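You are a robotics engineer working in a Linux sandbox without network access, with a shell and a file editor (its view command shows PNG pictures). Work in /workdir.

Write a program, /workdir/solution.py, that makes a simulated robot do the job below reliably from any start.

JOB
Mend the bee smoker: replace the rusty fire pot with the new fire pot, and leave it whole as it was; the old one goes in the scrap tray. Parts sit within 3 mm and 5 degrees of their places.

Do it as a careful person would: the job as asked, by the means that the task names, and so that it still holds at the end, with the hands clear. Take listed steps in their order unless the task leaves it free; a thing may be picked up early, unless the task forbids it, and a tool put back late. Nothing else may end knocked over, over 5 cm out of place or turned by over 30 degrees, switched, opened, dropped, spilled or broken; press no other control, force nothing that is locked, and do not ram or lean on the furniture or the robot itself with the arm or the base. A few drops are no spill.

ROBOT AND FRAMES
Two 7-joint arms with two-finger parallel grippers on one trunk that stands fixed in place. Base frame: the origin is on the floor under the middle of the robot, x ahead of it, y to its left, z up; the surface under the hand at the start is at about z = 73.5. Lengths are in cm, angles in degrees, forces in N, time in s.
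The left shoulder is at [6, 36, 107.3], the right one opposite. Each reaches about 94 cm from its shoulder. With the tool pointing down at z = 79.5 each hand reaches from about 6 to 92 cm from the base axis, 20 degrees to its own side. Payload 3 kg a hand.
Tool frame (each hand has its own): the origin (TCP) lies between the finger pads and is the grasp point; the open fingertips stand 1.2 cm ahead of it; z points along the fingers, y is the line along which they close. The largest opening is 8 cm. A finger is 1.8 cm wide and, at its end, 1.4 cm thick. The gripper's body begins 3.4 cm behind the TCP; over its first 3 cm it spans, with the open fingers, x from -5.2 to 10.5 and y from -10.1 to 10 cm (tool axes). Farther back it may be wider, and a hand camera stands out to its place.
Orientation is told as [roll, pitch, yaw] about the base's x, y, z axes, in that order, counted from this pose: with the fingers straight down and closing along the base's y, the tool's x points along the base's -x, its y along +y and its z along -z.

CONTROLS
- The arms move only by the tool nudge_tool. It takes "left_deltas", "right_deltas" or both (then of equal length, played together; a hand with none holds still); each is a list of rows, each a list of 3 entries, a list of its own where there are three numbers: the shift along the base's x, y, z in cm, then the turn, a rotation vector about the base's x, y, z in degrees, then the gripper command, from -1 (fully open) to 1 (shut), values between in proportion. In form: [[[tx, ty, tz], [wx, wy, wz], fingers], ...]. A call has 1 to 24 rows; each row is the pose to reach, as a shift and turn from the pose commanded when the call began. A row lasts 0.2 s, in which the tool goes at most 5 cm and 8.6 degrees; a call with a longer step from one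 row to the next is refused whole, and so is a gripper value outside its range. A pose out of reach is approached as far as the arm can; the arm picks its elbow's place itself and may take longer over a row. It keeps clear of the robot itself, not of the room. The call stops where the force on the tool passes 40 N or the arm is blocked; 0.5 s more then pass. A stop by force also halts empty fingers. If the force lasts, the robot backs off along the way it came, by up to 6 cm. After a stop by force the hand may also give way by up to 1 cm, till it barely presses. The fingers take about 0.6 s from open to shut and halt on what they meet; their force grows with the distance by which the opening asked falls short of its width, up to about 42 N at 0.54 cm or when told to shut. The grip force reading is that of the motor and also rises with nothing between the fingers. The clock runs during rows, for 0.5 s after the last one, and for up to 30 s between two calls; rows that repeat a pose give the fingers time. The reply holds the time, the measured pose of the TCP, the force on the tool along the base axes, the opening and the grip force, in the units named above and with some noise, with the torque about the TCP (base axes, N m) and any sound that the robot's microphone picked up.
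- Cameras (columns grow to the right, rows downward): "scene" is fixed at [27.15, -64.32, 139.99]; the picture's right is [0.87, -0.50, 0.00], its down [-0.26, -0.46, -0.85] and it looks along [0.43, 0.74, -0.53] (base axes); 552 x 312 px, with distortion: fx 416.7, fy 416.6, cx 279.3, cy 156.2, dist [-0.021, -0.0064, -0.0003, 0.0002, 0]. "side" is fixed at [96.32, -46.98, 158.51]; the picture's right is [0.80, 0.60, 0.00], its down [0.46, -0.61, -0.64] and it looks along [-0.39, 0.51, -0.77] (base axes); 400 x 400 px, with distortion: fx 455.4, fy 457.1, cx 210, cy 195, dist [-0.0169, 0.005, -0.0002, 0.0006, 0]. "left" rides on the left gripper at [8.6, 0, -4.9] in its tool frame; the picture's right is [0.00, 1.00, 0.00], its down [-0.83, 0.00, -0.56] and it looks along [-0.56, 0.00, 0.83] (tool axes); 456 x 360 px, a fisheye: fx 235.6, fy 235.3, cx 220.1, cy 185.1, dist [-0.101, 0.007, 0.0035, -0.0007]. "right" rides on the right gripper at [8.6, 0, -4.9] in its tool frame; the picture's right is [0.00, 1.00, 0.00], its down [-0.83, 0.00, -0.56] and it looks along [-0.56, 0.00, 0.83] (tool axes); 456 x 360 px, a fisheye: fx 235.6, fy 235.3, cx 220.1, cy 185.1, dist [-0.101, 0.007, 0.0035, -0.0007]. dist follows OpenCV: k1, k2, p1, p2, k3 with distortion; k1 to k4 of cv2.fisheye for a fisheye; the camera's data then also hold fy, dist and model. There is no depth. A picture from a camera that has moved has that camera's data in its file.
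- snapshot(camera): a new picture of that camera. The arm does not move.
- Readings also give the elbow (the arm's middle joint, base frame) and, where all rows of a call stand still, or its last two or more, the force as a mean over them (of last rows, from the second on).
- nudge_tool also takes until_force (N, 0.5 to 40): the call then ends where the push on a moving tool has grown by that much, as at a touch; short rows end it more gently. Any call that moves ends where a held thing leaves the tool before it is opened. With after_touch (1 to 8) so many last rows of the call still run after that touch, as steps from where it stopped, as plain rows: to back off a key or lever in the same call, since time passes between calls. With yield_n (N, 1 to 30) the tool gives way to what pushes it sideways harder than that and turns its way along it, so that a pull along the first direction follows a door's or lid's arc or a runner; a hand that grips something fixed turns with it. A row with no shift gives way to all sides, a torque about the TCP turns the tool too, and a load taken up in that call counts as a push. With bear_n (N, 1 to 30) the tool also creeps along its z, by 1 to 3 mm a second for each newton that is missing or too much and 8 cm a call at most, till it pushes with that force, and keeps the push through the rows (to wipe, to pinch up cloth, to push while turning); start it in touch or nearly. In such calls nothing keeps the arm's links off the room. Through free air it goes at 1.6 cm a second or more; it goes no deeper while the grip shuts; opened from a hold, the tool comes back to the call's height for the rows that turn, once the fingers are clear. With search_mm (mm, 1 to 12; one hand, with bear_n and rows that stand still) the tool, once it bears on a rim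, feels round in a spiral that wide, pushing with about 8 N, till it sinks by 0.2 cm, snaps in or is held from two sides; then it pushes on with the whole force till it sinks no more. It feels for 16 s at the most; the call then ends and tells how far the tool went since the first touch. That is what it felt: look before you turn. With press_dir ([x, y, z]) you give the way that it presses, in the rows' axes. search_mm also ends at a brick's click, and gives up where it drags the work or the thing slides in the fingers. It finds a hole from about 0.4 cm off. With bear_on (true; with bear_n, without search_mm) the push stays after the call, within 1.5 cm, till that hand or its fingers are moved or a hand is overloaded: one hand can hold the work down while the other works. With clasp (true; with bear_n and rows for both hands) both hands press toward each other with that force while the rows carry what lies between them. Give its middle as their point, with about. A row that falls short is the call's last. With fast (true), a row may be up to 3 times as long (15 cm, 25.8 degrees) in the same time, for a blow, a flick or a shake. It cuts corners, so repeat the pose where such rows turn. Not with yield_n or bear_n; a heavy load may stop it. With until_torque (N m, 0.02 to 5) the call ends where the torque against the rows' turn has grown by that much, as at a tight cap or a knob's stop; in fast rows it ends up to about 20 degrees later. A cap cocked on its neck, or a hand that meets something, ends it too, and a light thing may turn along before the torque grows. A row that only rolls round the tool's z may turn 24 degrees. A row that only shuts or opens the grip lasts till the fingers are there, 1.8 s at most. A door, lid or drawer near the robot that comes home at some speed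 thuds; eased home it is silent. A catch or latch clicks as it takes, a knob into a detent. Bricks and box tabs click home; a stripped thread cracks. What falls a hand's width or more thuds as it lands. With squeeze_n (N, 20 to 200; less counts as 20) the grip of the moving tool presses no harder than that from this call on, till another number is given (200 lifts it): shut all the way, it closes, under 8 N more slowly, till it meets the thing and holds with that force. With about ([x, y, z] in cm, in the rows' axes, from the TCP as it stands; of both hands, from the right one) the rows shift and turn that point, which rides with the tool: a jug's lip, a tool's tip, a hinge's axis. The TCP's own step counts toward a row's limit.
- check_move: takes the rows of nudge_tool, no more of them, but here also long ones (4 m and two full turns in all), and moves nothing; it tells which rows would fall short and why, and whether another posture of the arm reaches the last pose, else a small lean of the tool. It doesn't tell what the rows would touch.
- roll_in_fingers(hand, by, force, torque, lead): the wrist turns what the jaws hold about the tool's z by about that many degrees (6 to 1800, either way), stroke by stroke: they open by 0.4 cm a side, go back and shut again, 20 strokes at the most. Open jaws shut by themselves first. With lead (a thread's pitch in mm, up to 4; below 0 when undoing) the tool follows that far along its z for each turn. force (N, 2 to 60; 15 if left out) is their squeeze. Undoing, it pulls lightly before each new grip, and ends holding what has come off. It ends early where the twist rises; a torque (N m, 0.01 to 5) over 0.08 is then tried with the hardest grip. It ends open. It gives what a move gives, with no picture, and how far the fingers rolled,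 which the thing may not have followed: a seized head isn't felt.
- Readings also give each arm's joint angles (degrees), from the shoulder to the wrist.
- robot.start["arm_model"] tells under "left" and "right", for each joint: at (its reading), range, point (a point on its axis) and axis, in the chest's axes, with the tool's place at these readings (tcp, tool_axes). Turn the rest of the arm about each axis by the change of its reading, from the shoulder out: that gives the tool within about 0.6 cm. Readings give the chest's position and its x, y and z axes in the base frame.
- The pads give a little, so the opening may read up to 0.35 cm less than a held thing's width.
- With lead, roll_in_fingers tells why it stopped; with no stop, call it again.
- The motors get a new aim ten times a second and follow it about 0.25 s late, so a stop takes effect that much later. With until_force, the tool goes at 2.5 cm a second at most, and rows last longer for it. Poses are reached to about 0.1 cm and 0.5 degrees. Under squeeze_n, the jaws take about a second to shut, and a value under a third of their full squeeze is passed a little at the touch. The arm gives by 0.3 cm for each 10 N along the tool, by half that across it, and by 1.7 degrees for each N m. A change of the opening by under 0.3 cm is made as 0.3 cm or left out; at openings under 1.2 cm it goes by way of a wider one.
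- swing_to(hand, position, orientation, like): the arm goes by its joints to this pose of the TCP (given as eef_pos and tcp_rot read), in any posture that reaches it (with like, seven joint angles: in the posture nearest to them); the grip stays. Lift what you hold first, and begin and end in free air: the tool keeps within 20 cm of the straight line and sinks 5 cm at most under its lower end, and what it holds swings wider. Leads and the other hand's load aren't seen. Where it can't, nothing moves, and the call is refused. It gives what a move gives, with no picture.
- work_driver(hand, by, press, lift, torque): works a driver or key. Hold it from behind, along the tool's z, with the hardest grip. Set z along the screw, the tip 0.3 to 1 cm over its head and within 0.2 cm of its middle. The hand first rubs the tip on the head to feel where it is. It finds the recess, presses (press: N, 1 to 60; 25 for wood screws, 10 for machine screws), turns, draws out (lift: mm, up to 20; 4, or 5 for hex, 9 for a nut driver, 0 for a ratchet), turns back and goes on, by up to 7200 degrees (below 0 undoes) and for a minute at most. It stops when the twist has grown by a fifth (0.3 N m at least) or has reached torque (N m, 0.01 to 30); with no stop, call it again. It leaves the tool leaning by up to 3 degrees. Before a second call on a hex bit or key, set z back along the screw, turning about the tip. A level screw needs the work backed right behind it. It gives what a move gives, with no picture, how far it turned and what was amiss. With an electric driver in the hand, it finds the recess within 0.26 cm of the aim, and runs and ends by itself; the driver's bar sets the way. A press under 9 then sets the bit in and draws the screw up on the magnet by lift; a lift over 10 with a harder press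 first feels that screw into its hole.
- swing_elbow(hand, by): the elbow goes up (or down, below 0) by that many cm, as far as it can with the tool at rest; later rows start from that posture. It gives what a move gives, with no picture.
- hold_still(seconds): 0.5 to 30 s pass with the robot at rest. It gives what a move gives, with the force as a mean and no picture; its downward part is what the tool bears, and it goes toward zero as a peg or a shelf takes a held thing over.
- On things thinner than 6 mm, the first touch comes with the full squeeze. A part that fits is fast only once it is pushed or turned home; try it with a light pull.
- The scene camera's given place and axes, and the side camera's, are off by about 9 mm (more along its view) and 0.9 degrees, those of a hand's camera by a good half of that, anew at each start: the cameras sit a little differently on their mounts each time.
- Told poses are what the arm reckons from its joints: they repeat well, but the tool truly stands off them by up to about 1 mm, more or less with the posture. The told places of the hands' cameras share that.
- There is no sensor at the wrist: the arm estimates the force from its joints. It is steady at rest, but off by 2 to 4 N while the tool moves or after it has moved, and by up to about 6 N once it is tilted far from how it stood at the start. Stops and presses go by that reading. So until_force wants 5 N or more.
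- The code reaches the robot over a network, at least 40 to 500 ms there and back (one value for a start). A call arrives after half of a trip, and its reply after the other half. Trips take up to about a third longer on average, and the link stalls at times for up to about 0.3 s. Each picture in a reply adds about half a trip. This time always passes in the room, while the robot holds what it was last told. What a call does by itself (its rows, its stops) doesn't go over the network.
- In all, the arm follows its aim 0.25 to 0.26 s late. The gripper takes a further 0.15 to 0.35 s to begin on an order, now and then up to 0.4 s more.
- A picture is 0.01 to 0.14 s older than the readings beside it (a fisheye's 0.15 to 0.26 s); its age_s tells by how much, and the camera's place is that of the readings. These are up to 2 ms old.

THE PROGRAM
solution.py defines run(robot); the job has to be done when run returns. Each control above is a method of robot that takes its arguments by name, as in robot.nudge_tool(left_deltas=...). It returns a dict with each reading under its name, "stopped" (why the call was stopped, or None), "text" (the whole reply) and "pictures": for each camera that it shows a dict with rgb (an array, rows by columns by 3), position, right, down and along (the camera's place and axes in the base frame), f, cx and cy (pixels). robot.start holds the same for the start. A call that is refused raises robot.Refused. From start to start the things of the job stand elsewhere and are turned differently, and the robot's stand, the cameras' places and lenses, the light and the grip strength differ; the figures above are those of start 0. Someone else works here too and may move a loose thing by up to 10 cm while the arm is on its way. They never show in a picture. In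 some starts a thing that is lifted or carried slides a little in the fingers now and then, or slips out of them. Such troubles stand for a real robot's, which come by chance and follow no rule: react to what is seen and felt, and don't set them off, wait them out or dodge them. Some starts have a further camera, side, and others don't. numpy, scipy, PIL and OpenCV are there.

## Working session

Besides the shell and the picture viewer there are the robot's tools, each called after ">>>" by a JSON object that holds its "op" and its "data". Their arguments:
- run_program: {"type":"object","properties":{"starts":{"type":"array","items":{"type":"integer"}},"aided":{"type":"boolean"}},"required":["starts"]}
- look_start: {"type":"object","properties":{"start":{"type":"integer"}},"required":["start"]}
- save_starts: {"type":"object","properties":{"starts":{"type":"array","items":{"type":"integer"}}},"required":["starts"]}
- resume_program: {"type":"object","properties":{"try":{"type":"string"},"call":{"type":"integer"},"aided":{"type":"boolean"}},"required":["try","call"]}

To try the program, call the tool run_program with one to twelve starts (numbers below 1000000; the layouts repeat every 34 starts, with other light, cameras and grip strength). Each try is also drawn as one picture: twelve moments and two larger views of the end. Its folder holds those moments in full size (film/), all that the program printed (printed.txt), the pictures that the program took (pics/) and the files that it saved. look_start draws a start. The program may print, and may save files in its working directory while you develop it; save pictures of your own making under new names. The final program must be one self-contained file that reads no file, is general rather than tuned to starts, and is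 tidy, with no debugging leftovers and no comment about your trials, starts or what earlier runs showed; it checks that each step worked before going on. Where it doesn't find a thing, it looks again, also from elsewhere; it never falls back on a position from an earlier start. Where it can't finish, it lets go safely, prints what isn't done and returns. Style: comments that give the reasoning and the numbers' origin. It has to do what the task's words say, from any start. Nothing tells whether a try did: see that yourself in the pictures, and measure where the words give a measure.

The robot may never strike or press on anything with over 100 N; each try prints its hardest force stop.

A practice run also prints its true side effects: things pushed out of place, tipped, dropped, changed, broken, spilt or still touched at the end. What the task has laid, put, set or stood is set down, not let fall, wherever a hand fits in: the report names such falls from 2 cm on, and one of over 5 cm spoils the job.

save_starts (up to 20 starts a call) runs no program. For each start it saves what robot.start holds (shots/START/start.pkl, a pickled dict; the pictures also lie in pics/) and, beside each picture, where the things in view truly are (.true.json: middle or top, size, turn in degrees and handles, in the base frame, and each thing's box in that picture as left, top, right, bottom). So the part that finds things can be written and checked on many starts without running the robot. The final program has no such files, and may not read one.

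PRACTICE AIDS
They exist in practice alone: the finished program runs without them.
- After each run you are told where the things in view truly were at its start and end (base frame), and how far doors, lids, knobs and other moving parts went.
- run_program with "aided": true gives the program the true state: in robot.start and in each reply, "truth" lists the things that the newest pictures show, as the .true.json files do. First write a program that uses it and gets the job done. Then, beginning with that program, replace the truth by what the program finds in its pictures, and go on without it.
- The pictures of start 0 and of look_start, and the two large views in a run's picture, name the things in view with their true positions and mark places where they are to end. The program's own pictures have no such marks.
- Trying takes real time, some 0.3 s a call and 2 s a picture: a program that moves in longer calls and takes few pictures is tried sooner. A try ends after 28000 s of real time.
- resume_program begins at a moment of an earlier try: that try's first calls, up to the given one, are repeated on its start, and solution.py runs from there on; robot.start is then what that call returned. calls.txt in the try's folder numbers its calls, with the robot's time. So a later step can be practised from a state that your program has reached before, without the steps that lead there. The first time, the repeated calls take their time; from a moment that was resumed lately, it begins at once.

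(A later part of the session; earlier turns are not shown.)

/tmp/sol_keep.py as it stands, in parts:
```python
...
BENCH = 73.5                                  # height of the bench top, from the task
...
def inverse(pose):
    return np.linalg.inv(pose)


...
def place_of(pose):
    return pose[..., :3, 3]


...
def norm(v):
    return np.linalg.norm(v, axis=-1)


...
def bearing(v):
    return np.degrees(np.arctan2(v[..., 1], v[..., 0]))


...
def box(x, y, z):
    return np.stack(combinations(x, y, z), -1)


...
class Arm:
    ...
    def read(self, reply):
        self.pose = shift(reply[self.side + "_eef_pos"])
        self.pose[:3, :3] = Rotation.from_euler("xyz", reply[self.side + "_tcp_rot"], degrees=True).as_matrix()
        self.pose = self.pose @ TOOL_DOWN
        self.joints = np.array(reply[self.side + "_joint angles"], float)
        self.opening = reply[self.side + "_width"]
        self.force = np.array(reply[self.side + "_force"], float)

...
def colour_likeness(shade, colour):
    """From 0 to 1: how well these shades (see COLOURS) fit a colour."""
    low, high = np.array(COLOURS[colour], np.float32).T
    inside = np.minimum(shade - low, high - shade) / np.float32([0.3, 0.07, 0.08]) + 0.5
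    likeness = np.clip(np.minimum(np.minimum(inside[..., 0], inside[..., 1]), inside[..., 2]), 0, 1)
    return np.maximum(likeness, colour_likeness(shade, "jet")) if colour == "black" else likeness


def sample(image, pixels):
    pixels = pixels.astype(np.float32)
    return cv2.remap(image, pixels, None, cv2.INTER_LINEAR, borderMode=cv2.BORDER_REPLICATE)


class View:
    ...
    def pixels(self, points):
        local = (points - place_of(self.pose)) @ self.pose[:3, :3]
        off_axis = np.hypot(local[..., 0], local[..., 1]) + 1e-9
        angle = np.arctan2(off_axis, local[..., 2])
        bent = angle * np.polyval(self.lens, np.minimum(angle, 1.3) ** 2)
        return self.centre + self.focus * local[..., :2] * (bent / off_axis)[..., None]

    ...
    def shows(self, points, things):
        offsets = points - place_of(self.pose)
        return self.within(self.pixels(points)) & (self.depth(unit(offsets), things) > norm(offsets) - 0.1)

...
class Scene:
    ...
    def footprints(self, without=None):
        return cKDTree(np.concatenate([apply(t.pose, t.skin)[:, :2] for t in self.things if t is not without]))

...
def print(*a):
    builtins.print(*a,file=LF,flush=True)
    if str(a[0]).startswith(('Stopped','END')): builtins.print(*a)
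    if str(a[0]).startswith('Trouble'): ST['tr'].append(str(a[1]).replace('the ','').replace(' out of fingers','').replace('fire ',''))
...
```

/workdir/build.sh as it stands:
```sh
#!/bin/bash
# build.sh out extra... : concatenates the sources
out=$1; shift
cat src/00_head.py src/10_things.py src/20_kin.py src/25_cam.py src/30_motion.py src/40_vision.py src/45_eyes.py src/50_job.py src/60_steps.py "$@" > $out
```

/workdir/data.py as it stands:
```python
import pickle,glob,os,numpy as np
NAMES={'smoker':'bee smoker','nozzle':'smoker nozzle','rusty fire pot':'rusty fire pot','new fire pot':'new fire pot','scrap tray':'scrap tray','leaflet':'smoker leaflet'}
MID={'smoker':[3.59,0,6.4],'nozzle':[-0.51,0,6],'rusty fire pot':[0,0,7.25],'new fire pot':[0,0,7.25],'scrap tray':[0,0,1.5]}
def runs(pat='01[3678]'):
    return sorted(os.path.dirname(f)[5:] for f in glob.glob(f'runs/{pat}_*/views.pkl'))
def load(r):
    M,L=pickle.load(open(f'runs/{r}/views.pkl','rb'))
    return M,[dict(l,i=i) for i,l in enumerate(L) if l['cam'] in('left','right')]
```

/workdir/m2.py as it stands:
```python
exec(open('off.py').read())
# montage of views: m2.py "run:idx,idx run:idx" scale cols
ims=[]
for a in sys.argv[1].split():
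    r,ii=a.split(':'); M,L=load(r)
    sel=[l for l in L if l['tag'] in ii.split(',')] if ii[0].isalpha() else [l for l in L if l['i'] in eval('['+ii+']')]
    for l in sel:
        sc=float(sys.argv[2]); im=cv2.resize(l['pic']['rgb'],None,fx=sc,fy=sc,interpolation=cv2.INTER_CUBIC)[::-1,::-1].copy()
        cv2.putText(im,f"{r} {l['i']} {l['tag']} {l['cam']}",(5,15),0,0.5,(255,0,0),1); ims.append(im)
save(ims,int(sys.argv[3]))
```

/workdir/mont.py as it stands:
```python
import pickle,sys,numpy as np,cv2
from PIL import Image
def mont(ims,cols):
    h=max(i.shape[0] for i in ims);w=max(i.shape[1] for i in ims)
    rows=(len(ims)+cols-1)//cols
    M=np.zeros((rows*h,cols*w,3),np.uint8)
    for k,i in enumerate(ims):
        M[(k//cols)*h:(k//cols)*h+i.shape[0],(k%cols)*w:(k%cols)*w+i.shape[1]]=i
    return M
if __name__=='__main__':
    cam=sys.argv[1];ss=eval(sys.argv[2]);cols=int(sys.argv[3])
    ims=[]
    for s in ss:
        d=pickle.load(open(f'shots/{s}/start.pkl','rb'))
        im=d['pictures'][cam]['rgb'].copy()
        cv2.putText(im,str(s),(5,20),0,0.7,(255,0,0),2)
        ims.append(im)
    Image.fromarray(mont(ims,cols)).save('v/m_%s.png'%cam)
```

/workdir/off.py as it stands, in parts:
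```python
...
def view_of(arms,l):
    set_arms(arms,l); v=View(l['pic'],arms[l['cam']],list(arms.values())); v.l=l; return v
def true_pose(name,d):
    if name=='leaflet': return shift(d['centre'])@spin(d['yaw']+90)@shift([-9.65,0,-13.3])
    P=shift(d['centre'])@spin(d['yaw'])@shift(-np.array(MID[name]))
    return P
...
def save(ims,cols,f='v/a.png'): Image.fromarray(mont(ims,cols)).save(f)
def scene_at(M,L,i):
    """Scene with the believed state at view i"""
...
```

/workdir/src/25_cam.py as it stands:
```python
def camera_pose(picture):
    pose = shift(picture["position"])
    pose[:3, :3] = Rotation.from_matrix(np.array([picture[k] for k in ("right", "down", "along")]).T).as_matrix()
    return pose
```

>>> {"op": "resume_program", "data": {"try": "022_start17", "call": 51, "aided": true}}

```text
start 17: the program ran to its end; ended at 170 s after 26 calls; force stops 0; side effects: porch smoker can is still touched; picture: runs/024_start17/film.png
truly, at the start (base frame, cm): bee smoker middle [65.9, -4.0, 79.9], turned -115.0 degrees; new fire pot middle [51.4, -16.4, 80.7], turned -40.0 degrees; smoker nozzle middle [67.6, -0.3, 91.0], turned -115.0 degrees; porch scrap top [61.3, 23.9, 73.9], turned -90.0 degrees; scrap tray middle [61.3, 23.9, 75.0], turned -90.0 degrees
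truly, at the end (base frame, cm): bee smoker middle [66.5, -3.0, 79.9], turned -115.0 degrees; new fire pot middle [51.4, -16.4, 80.7], turned -40.0 degrees; smoker nozzle middle [68.7, 0.1, 91.5], turned -119.0 degrees; porch scrap top [61.3, 23.9, 73.9], turned -90.0 degrees; smoker leaflet middle [97.3, -0.9, 86.8], turned -95.0 degrees; scrap tray middle [61.3, 23.9, 75.0], turned -90.0 degrees
[65.08, -6.77, 88.71] [-1.1, 1.9, 2.9] 146.0
still {'smoker': ([66.4, -3.1, 79.9], -115.0, 0), 'nozzle': ([68.9, 0.0, 91.4], -117.0, 7)}
still {'smoker': ([66.4, -3.1, 79.9], -115.0, 0), 'nozzle': ([68.9, 0.0, 91.4], -117.0, 7)}
still {'smoker': ([66.4, -3.1, 79.9], -115.0, 0), 'nozzle': ([68.9, 0.0, 91.4], -117.0, 7)}
0 153.2 [65.08, -6.77, 88.6] [-1.1, 1.9, 2.8] {'smoker': ([66.4, -3.1, 79.9], -115.0, 0), 'nozzle': ([68.9, 0.0, 91.4], -117.0, 7)}
1 154.9 [65.08, -6.77, 88.37] [-0.7, 1.9, 2.6] {'smoker': ([66.4, -3.1, 79.9], -115.0, 0), 'nozzle': ([68.9, 0.0, 91.4], -117.0, 7)}
2 156.6 [65.1, -6.76, 88.27] [-0.2, 2.0, 2.7] {'smoker': ([66.4, -3.1, 79.9], -115.0, 0), 'nozzle': ([68.9, 0.0, 91.4], -117.0, 7)}
3 158.4 [65.08, -6.76, 88.08] [-0.1, 2.0, 2.8] {'smoker': ([66.4, -3.1, 79.9], -115.0, 0), 'nozzle': ([68.9, 0.0, 91.4], -117.0, 7)}
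4 160.1 [65.08, -6.76, 87.98] [0.1, 2.2, 2.6] {'smoker': ([66.4, -3.1, 79.9], -115.0, 0), 'nozzle': ([68.9, 0.0, 91.4], -117.0, 7)}
5 162.0 [65.08, -6.76, 87.9] [-0.5, 2.0, 5.3] {'smoker': ([66.4, -3.1, 79.9], -115.0, 0), 'nozzle': ([68.9, 0.0, 91.4], -117.0, 7)}
6 163.9 [65.1, -6.77, 87.89] [-0.5, 1.9, 7.2] {'smoker': ([66.5, -3.0, 79.9], -115.0, 0), 'nozzle': ([68.7, 0.1, 91.5], -119.0, 6)}
7 165.6 [65.1, -6.77, 87.88] [-2.3, 1.4, 12.3] {'smoker': ([66.5, -3.0, 79.9], -115.0, 0), 'nozzle': ([68.7, 0.1, 91.5], -119.0, 6)}
8 167.3 [65.1, -6.78, 87.88] [-2.9, 1.1, 14.9] {'smoker': ([66.5, -3.1, 79.9], -115.0, 0), 'nozzle': ([68.7, 0.1, 91.5], -119.0, 6)}
9 169.1 [65.1, -6.78, 87.87] [-4.2, 0.7, 19.7] {'smoker': ([66.5, -3.0, 79.9], -115.0, 0), 'nozzle': ([68.7, 0.1, 91.5], -119.0, 6)}
```

```bash
cd /workdir && cat > probe.py <<'EOF'
def run(robot):
    def tr(o): return {t['name'][-6:]:(t['centre'],t.get('yaw'),t.get('tilt')) for t in o.get('truth') or [] if 'smoker' in t['name'] and 'leaf' not in t['name']}
    o=robot.nudge_tool(right_deltas=[[[0,0,-0.135*max(2*k-1,1)],[0,0,0],1] for k in range(1,11)],until_force=5)
    print(o['text'][:900]); print(tr(o))
    s=robot.snapshot(camera='left'); print(tr(s))
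    robot.hold_still(seconds=1)
    s=robot.snapshot(camera='left'); print(tr(s))
EOF
./build.sh solution.py probe.py
```

```text
(no output)
```

>>> {"op": "resume_program", "data": {"try": "022_start17", "call": 51, "aided": true}}

```text
start 17: the program ran to its end; ended at 152 s after 4 calls; force stops 0; side effects: porch smoker can is still touched; picture: runs/025_start17/film.png
truly, at the start (base frame, cm): bee smoker middle [65.9, -4.0, 79.9], turned -115.0 degrees; new fire pot middle [51.4, -16.4, 80.7], turned -40.0 degrees; smoker nozzle middle [67.6, -0.3, 91.0], turned -115.0 degrees; porch scrap top [61.3, 23.9, 73.9], turned -90.0 degrees; scrap tray middle [61.3, 23.9, 75.0], turned -90.0 degrees
truly, at the end (base frame, cm): bee smoker middle [67.2, -3.0, 79.9], turned -117.0 degrees; new fire pot middle [51.4, -16.4, 80.7], turned -40.0 degrees; smoker nozzle middle [69.3, -0.1, 91.6], turned -121.0 degrees; porch scrap top [61.3, 23.9, 73.9], turned -90.0 degrees; smoker leaflet middle [97.3, -0.9, 86.8], turned -95.0 degrees; scrap tray middle [61.3, 23.9, 75.0], turned -90.0 degrees
clock: 148.1
left_eef_pos: [50.68, 36.79, 109.28]
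left_tcp_rot: [0.5, -27.2, -64.8]
left_force: [0.8, 0.9, 3.0]
left_wrist_torque: [0.0, 0.15, -0.03]
left_width: 7.96
left_grip_force: 0.1
left_joint angles: [13.5, -24.2, -21.1, 143.1, 21.7, 52.2, -83.5]
left_elbow: [0.92, 40.3, 139.3]
right_eef_pos: [65.05, -6.76, 87.9]
right_tcp_rot: [45.0, -35.5, 50.5]
right_force: [0.2, 1.9, 3.1]
right_wrist_torque: [-0.29, -0.13, 0.44]
right_width: 0.0
right_grip_force: 33.1
right_joint angles: [-22.8, 50.6, 45.2, 98.8, 26.6, 52.9, -71.4]
right_elbow: [34.2, -41.5, 122.91]
right joints allow a turn about the tool's z of: [200.0, -180.0]
chest position: [-0.0, 0.0, 107.29]
chest axes: [[1.0, 0.0, 0.0], [0.0, 1.0, 0.0], [0.0, 0.0, 1.0]]
stopped in row 6 (right hand): the force on the tool changed by as much as was asked; the commanded pose now lies on the row's line, as far along as the tool got
{'smoker': ([66.4, -3.1, 79.9], -115.0, 0), 'nozzle': ([68.8, 0.0, 91.4], -117.0, 7)}
{'smoker': ([67.2, -3.1, 79.9], -117.0, 0), 'nozzle': ([69.3, -0.1, 91.6], -121.0, 7)}
{'smoker': ([67.2, -3.0, 79.9], -117.0, 0), 'nozzle': ([69.3, -0.1, 91.6], -121.0, 7)}
```

```bash
cd /workdir && export OMP_NUM_THREADS=1 OPENBLAS_NUM_THREADS=1; cat > k7.py <<'EOF'
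exec(open('off.py').read())
for r in runs('02[012]'):
    M,L=load(r)
    out=[]
    s0=None
    for i in range(8,min(len(L),18)):
        t=L[i]['truth'].get('bee smoker')
        if t and L[i]['tag'] in('survey','take_nozzle_off','park'):
            B=true_pose('smoker',t)
            if s0 is None: s0=B
            if i%2: 
                E=inverse(s0)@B; out.append(f"{i}:{E[0,3]:+.1f},{E[1,3]:+.1f},{bearing(E[:3,0]):+.0f}/{t['tilt']}")
    a=L[13]['arms']; h=min(a.values(),key=lambda d:d['opening']); H=inverse(s0)@h['pose']
    print(r,' '.join(out),'holder',place_of(H),H[:3,2],H[:3,1])
EOF
python k7.py
```

```text
020_start10 9:+0.0,+0.0,+0/0 11:+0.0,+0.0,+0/0 13:-0.1,+0.0,+0/0 15:-0.9,-0.0,+1/0 17:-0.9,-0.0,+1/0 holder [ 7.92 -1.98 14.3 ] [-0.66  0.65 -0.37] [0.31 0.69 0.65]
020_start12 9:+0.0,-0.0,-0/0 11:+0.0,-0.0,-0/0 13:+0.0,-0.0,-0/0 15:-0.3,-0.0,-0/0 holder [ 7.78 -0.01 14.39] [-0.79 -0.21 -0.58] [-0.21 -0.79  0.58]
020_start2 9:+0.0,-0.0,+0/0 11:+0.0,-0.0,+0/0 13:+0.0,-0.0,+0/0 15:-0.3,-0.1,+0/0 17:-0.3,-0.1,+0/0 holder [ 7.9  -0.27 14.42] [-0.82  0.02 -0.58] [ 0.39 -0.71 -0.58]
020_start8 9:+0.0,+0.0,+0/0 11:+0.0,+0.0,+0/0 13:+0.0,+0.0,+0/0 15:-0.8,+0.1,-1/0 holder [ 7.76 -0.11 14.37] [-0.79  0.22 -0.57] [ 0.2  -0.79 -0.58]
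021_start12 9:+0.0,-0.0,-0/0 11:+0.0,-0.0,-0/0 13:+0.0,-0.0,-0/0 15:-0.3,-0.0,-0/0 holder [ 7.92 -0.17 14.42] [-0.82  0.   -0.58] [ 0.41 -0.71 -0.58]
021_start13 9:+0.0,+0.0,-0/0 11:+0.0,+0.0,-0/0 13:-0.1,+0.0,-0/0 15:-1.1,+0.1,+1/0 17:-1.1,+0.1,+1/0 holder [ 7.63 -1.97 14.36] [-0.8   0.46 -0.38] [0.12 0.74 0.66]
021_start14 9:-0.0,+0.0,-0/0 11:-0.0,+0.0,-0/0 13:-0.0,+0.0,-0/0 15:-0.6,+0.2,-1/0 17:-0.6,+0.2,-1/0 holder [ 7.78 -0.5  14.36] [-0.57  0.59 -0.57] [-0.22 -0.78 -0.58]
021_start15 9:-0.0,+0.0,-0/0 11:-0.0,+0.0,-0/0 13:-0.1,+0.0,-0/0 15:-0.3,+0.2,+1/0 17:-0.3,+0.2,+1/0 holder [ 7.94 -0.24 14.31] [-0.81  0.46 -0.37] [0.12 0.74 0.66]
021_start6 9:+0.0,+0.0,-0/0 11:+0.0,+0.0,-0/0 13:+0.0,+0.0,-0/0 15:-1.1,-0.1,+1/0 holder [ 7.96 -0.16 14.38] [-0.82  0.   -0.57] [ 0.4  -0.71 -0.58]
021_start9 9:+0.0,+0.0,-0/0 11:+0.0,+0.0,-0/0 13:+0.0,+0.0,-0/0 15:-0.1,-0.0,-0/0 17:-0.1,-0.0,-0/0 holder [ 7.68  0.5  14.31] [-0.58 -0.58 -0.57] [ 0.22 -0.79  0.58]
022_start14 9:-0.0,+0.0,-0/0 11:-0.0,+0.0,-0/0 13:-0.0,+0.0,-0/0 15:-0.7,+0.2,-1/0 17:-0.7,+0.1,-0/0 holder [ 7.71 -0.45 14.34] [-0.57  0.59 -0.57] [-0.23 -0.78 -0.58]
022_start16 9:+0.0,-0.0,-0/0 11:+0.0,-0.0,-0/0 13:-0.1,-0.1,-0/0 15:-0.6,-0.0,-0/0 holder [ 7.55  0.38 14.39] [-0.57 -0.58 -0.57] [ 0.22 -0.79  0.58]
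022_start17 9:+0.0,+0.0,+0/0 11:+0.0,+0.0,+0/0 13:+0.0,+0.0,+0/0 15:-1.0,+0.1,+0/0 holder [ 7.51  0.38 14.44] [-0.58 -0.58 -0.57] [ 0.22 -0.79  0.58]
022_start18 9:-0.0,+0.0,+0/0 11:-0.0,+0.0,+0/0 13:-0.0,+0.0,+0/0 15:-0.3,+0.2,+0/0 17:-0.3,+0.2,+0/0 holder [ 7.83 -0.41 14.29] [-0.66  0.65 -0.37] [0.31 0.69 0.66]
022_start20 9:-0.0,+0.0,-0/0 11:-0.0,+0.0,-0/0 13:-0.0,+0.0,-0/0 15:-0.9,+0.1,-0/0 17:-0.9,+0.1,-0/0 holder [ 7.69  0.08 14.4 ] [-0.79 -0.2  -0.57] [-0.22 -0.79  0.58]
022_start21 9:-0.0,+0.0,-0/0 11:-0.0,+0.0,-0/0 13:+0.0,-0.1,+1/0 15:-1.3,-0.0,+2/0 17:-1.3,-0.0,+2/0 holder [ 7.77 -2.13 13.98] [-0.26  0.89 -0.38] [-0.1   0.36  0.93]
022_start22 9:+0.0,+0.0,-0/0 11:+0.0,+0.0,-0/0 13:+0.0,+0.0,-0/0 15:-1.1,+0.0,-0/0 17:-1.1,+0.0,-0/0 holder [ 7.7   0.32 14.37] [-0.58 -0.59 -0.57] [ 0.22 -0.78  0.58]
022_start23 9:-0.0,+0.0,-0/0 11:-0.0,+0.0,-0/0 13:-0.1,-0.0,-0/0 15:-0.5,-0.1,-0/0 17:-0.5,-0.1,-0/0 holder [ 7.74  0.06 14.38] [-0.79 -0.21 -0.57] [ 0.57 -0.58 -0.58]
022_start24 9:+0.0,-0.0,+0/0 11:+0.0,-0.0,+0/0 13:+0.0,-0.0,+0/0 15:-0.5,-0.0,+0/0 17:-0.5,-0.0,+0/0 holder [ 7.76 -0.24 14.37] [-0.82  0.01 -0.57] [ 0.39 -0.71 -0.58]
022_start31 9:-0.0,+0.0,+0/0 11:-0.0,+0.0,+0/0 13:-0.0,+0.0,+0/0 15:-0.4,+0.1,+0/0 17:-0.4,+0.1,+0/0 holder [ 7.82 -1.73 14.48] [-0.71  0.4  -0.57] [-0.01  0.81  0.58]
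022_start32 9:+0.0,+0.0,-0/0 11:+0.0,+0.0,-0/0 13:+0.1,+0.0,-0/0 15:-0.3,-0.0,-0/0 17:-0.3,-0.0,-0/0 holder [ 7.89  1.76 14.34] [-0.71 -0.4  -0.57] [ 0.7  -0.41 -0.58]
022_start33 9:-0.0,+0.0,+0/0 11:-0.0,+0.0,+0/0 13:-0.0,+0.0,+0/0 15:-0.5,+0.1,+0/0 17:-0.5,+0.1,+0/0 holder [ 8.48  0.27 14.03] [-0.46 -0.46 -0.76] [ 0.71 -0.71 -0.  ]
```

```bash
cd /workdir && export OMP_NUM_THREADS=1 OPENBLAS_NUM_THREADS=1; python - <<'EOF'
import pickle,numpy as np
np.set_printoptions(suppress=True,precision=1)
for f in ('state_109','state_120'):
    s=pickle.load(open(f'runs/022_start24/{f}.pkl','rb')); print(f,s['last_seen'],s['taken_at'][:3,3],{k:v[0][:3,3] for k,v in s['state'].items()})
nb=s['not_bench'].data
print([ (y, nb[(nb[:,1]==y)&(nb[:,0]<60),0].max()) for y in range(-40,41,10)])
EOF
sed -n 110,124p runs/022_start24/calls.txt | tr '\n' ';'; python m2.py "022_start24:38,39,40,41,42,43" 1 3
```

```text
state_109 {'new fire pot': array([64.9, -4.1, 83.7])} [65.1 -4.3 87.4] {'smoker': array([51.4, -4.2, 73.5]), 'leaflet': array([82.6,  5.1, 73.5]), 'scrap tray': array([58. , 20.8, 73.5]), 'nozzle': array([ 42. , -30. ,  73.5]), 'rusty fire pot': array([58. , 20.7, 73.9]), 'new fire pot': array([0.1, 0. , 0.4])}
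state_120 {'new fire pot': array([64.9, -4.1, 83.7]), 'nozzle': array([ 42.4, -29.5,  98.3])} [ 41.5 -31.1  84.2] {'smoker': array([51.4, -4.2, 73.5]), 'leaflet': array([82.6,  5.1, 73.5]), 'scrap tray': array([58. , 20.8, 73.5]), 'nozzle': array([  -0.,   -0., -500.]), 'rusty fire pot': array([58. , 20.7, 73.9]), 'new fire pot': array([0.1, 0. , 0.4])}
[(-40, np.float64(24.0)), (-30, np.float64(24.0)), (-20, np.float64(24.0)), (-10, np.float64(24.0)), (0, np.float64(24.0)), (10, np.float64(24.0)), (20, np.float64(58.0)), (30, np.float64(24.0)), (40, np.float64(24.0))]
110 269.7 s nudge_tool;111 271.7 s nudge_tool;112 275.1 s nudge_tool;113 275.4 s snapshot;114 275.8 s snapshot;115 278.3 s nudge_tool;116 280.9 s nudge_tool;117 283.1 s nudge_tool;118 284.9 s nudge_tool;119 287.1 s nudge_tool;120 290.4 s nudge_tool;121 295.6 s nudge_tool;122 296.8 s nudge_tool;123 299.1 s nudge_tool;124 299.4 s snapshot;
```

View /workdir/v/a.png

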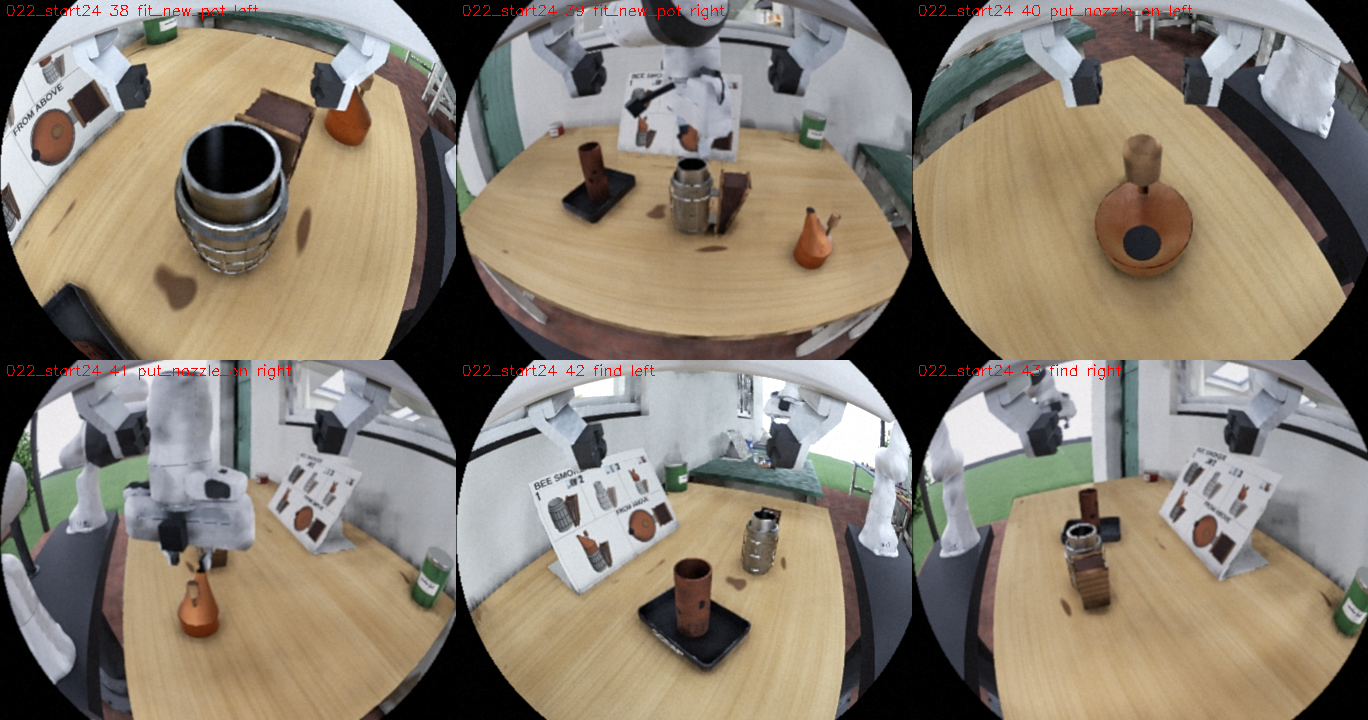

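```bash
cd /workdir && export OMP_NUM_THREADS=1 OPENBLAS_NUM_THREADS=1; cat > slips.py <<'EOF'
import re,glob,pickle,sys,os,numpy as np
np.set_printoptions(suppress=True,precision=1)
for d in sorted(glob.glob('runs/'+sys.argv[1]+'_*')):
    f=d+'/log.txt' if os.path.exists(d+'/log.txt') else d+'/printed.txt'
    T=open(f).read().split('\n'); step=''
    for i,l in enumerate(T):
        if re.match(r'(take_|scrap_|fit_|put_|park)',l): step=l.split(' [')[0]
        m=re.match(r'Trouble: the (.*) slipped',l)
        if not m: continue
        n=re.search(r'call (\d+)',T[i+1]).group(1)
        s=pickle.load(open(f'{d}/state_{n}.pkl','rb')); p=s['last_seen'][m.group(1)]
        fo=next((x for x in T[i:] if x.startswith('   found '+m.group(1))),None)
        if fo:
            q=np.array([float(x) for x in re.search(r'\[(.*)\]',fo).group(1).split()]); t=fo.split()[-1]
            print(d[5:],step,'|',m.group(1),p,'h',round(p[2]-73.5-(6 if 'noz' in l else 7.25),1),'->',q,'tilt',t,'dist',np.linalg.norm((q-p)[:2]).round(1))
        else: print(d[5:],step,'|',m.group(1),p,'h',round(p[2]-73.5-(6 if 'noz' in l else 7.25),1),'-> not found')
EOF
python slips.py '02[012]'; python - <<'EOF'
import pickle,numpy as np,glob
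for d in sorted(glob.glob('runs/022_*'))[:12]:
    s=pickle.load(open(sorted(glob.glob(d+'/state_*.pkl'))[0],'rb')); nb={tuple(p) for p in s['not_bench'].data}
    row=lambda x:[y for y in range(-60,61,2) if (x,y) not in nb]
    col=lambda y:[x for x in range(20,110,2) if (x,y) not in nb]
    print(d[5:],'y at x=50',row(50)[0],row(50)[-1],'x=76',row(76)[0],row(76)[-1],'x at y=-30',col(-30)[0],col(-30)[-1],'y=30',col(30)[0],col(30)[-1])
EOF
```

```text
020_start12 take_nozzle_off  | nozzle [67.  -8.6 95.8] h 16.3 -> not found
020_start8 park nozzle | nozzle [57.  -2.5 94.5] h 15.0 -> [ 60.9 -18.1  76.5] tilt 111 dist 16.0
020_start8 scrap_old_pot  | rusty fire pot [78.4 -0.5 89.4] h 8.6 -> [78.4 -0.4 81.2] tilt 0 dist 0.0
021_start12 park nozzle | nozzle [ 49.5 -16.5 102.6] h 23.1 -> [ 73.5 -40.5  76.5] tilt 111 dist 34.0
021_start12 park nozzle | nozzle [ 69.6 -36.2  90.7] h 11.2 -> [ 68.5 -49.4  76.5] tilt 112 dist 13.2
021_start12 scrap_old_pot  | rusty fire pot [66.9 -8.7 85.8] h 5.1 -> [66.8 -8.8 81.2] tilt 0 dist 0.2
021_start14 put_nozzle_on  | nozzle [50.9 -8.6 92.5] h 13.0 -> [ 46.6 -31.4  76.5] tilt 112 dist 23.2
021_start6 park nozzle | nozzle [51.1  6.5 83.1] h 3.6 -> [51.8  4.1 79.5] tilt 0 dist 2.5
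022_start14 put_nozzle_on  | nozzle [51.  -8.6 82.5] h 3.0 -> [ 52.5 -11.3  79.5] tilt 0 dist 3.0
022_start16 park nozzle | nozzle [ 48.4 -26.8 100.1] h 20.6 -> [ 46.  -43.4  76.5] tilt 111 dist 16.8
022_start16 scrap_old_pot  | rusty fire pot [57.9  1.4 86.7] h 5.9 -> [58.3  1.4 81.2] tilt 0 dist 0.4
022_start17 park nozzle | nozzle [ 67.5  -0.4 101.1] h 21.6 -> [68.8 -0.1 91.4] tilt 7 dist 1.3
022_start24 fit_new_pot  | new fire pot [64.9 -4.1 83.7] h 2.9 -> [65.  -4.2 80.8] tilt 0 dist 0.2
022_start24 put_nozzle_on  | nozzle [ 42.4 -29.5  98.3] h 18.8 -> not found
022_start31 put_nozzle_on  | nozzle [56.7  0.5 87.3] h 7.8 -> [ 57.1 -17.3  76.5] tilt 112 dist 17.8
022_start32 fit_new_pot  | new fire pot [ 58.6 -12.1  83.7] h 2.9 -> [ 58.5 -11.9  80.8] tilt 0 dist 0.2
022_start14 y at x=50 -60 60 x=76 -60 60 x at y=-30 30 108 y=30 32 108
022_start16 y at x=50 -60 60 x=76 -60 60 x at y=-30 30 108 y=30 32 108
022_start17 y at x=50 -60 60 x=76 -60 60 x at y=-30 26 108 y=30 26 108
022_start18 y at x=50 -60 60 x=76 -60 60 x at y=-30 26 100 y=30 26 108
022_start20 y at x=50 -60 60 x=76 -60 60 x at y=-30 26 108 y=30 26 108
022_start21 y at x=50 -60 60 x=76 -60 60 x at y=-30 36 108 y=30 36 108
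022_start22 y at x=50 -60 60 x=76 -60 60 x at y=-30 30 108 y=30 32 108
022_start23 y at x=50 -60 60 x=76 -60 60 x at y=-30 30 108 y=30 30 108
022_start24 y at x=50 -60 60 x=76 -60 60 x at y=-30 26 108 y=30 26 108
022_start31 y at x=50 -60 60 x=76 -60 60 x at y=-30 46 108 y=30 46 108
022_start32 y at x=50 -60 60 x=76 -60 60 x at y=-30 36 108 y=30 36 108
022_start33 y at x=50 -60 60 x=76 -60 60 x at y=-30 36 108 y=30 36 108
```

```bash
cd /workdir && export OMP_NUM_THREADS=1 OPENBLAS_NUM_THREADS=1; cat > k8.py <<'EOF'
exec(open('off.py').read())
ims=[]
for r in runs('022'):
    M,L=load(r); S,arms=scene_at(M,L,10); views=[view_of(arms,L[i]) for i in range(10)]
    xs, ys = np.arange(16, 124, 2), np.arange(-90, 91, 2)
    grid = box(xs, ys, [BENCH])
    votes = sum(view.shows(grid, S.things) * (colour_likeness(sample(view.shade, view.pixels(grid)[None])[0], "bench") - 0.25) for view in views)
    covered = S.footprints().query(grid[:, :2])[0] < 3
    bench = ndimage.median_filter(((votes > 0) | covered).reshape(len(xs), len(ys)), 5, mode="constant")
    im=np.zeros(bench.shape+(3,),np.uint8); im[bench]=200; im[covered.reshape(bench.shape)]=(255,0,0); im[:,45]=(0,0,255);im[:,15]=im[:,75]=(0,150,0)
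    ims.append(cv2.resize(im[::-1,::-1],None,fx=4,fy=4,interpolation=0))
save(ims,4)
EOF
python k8.py
```

```text
(no output)
```

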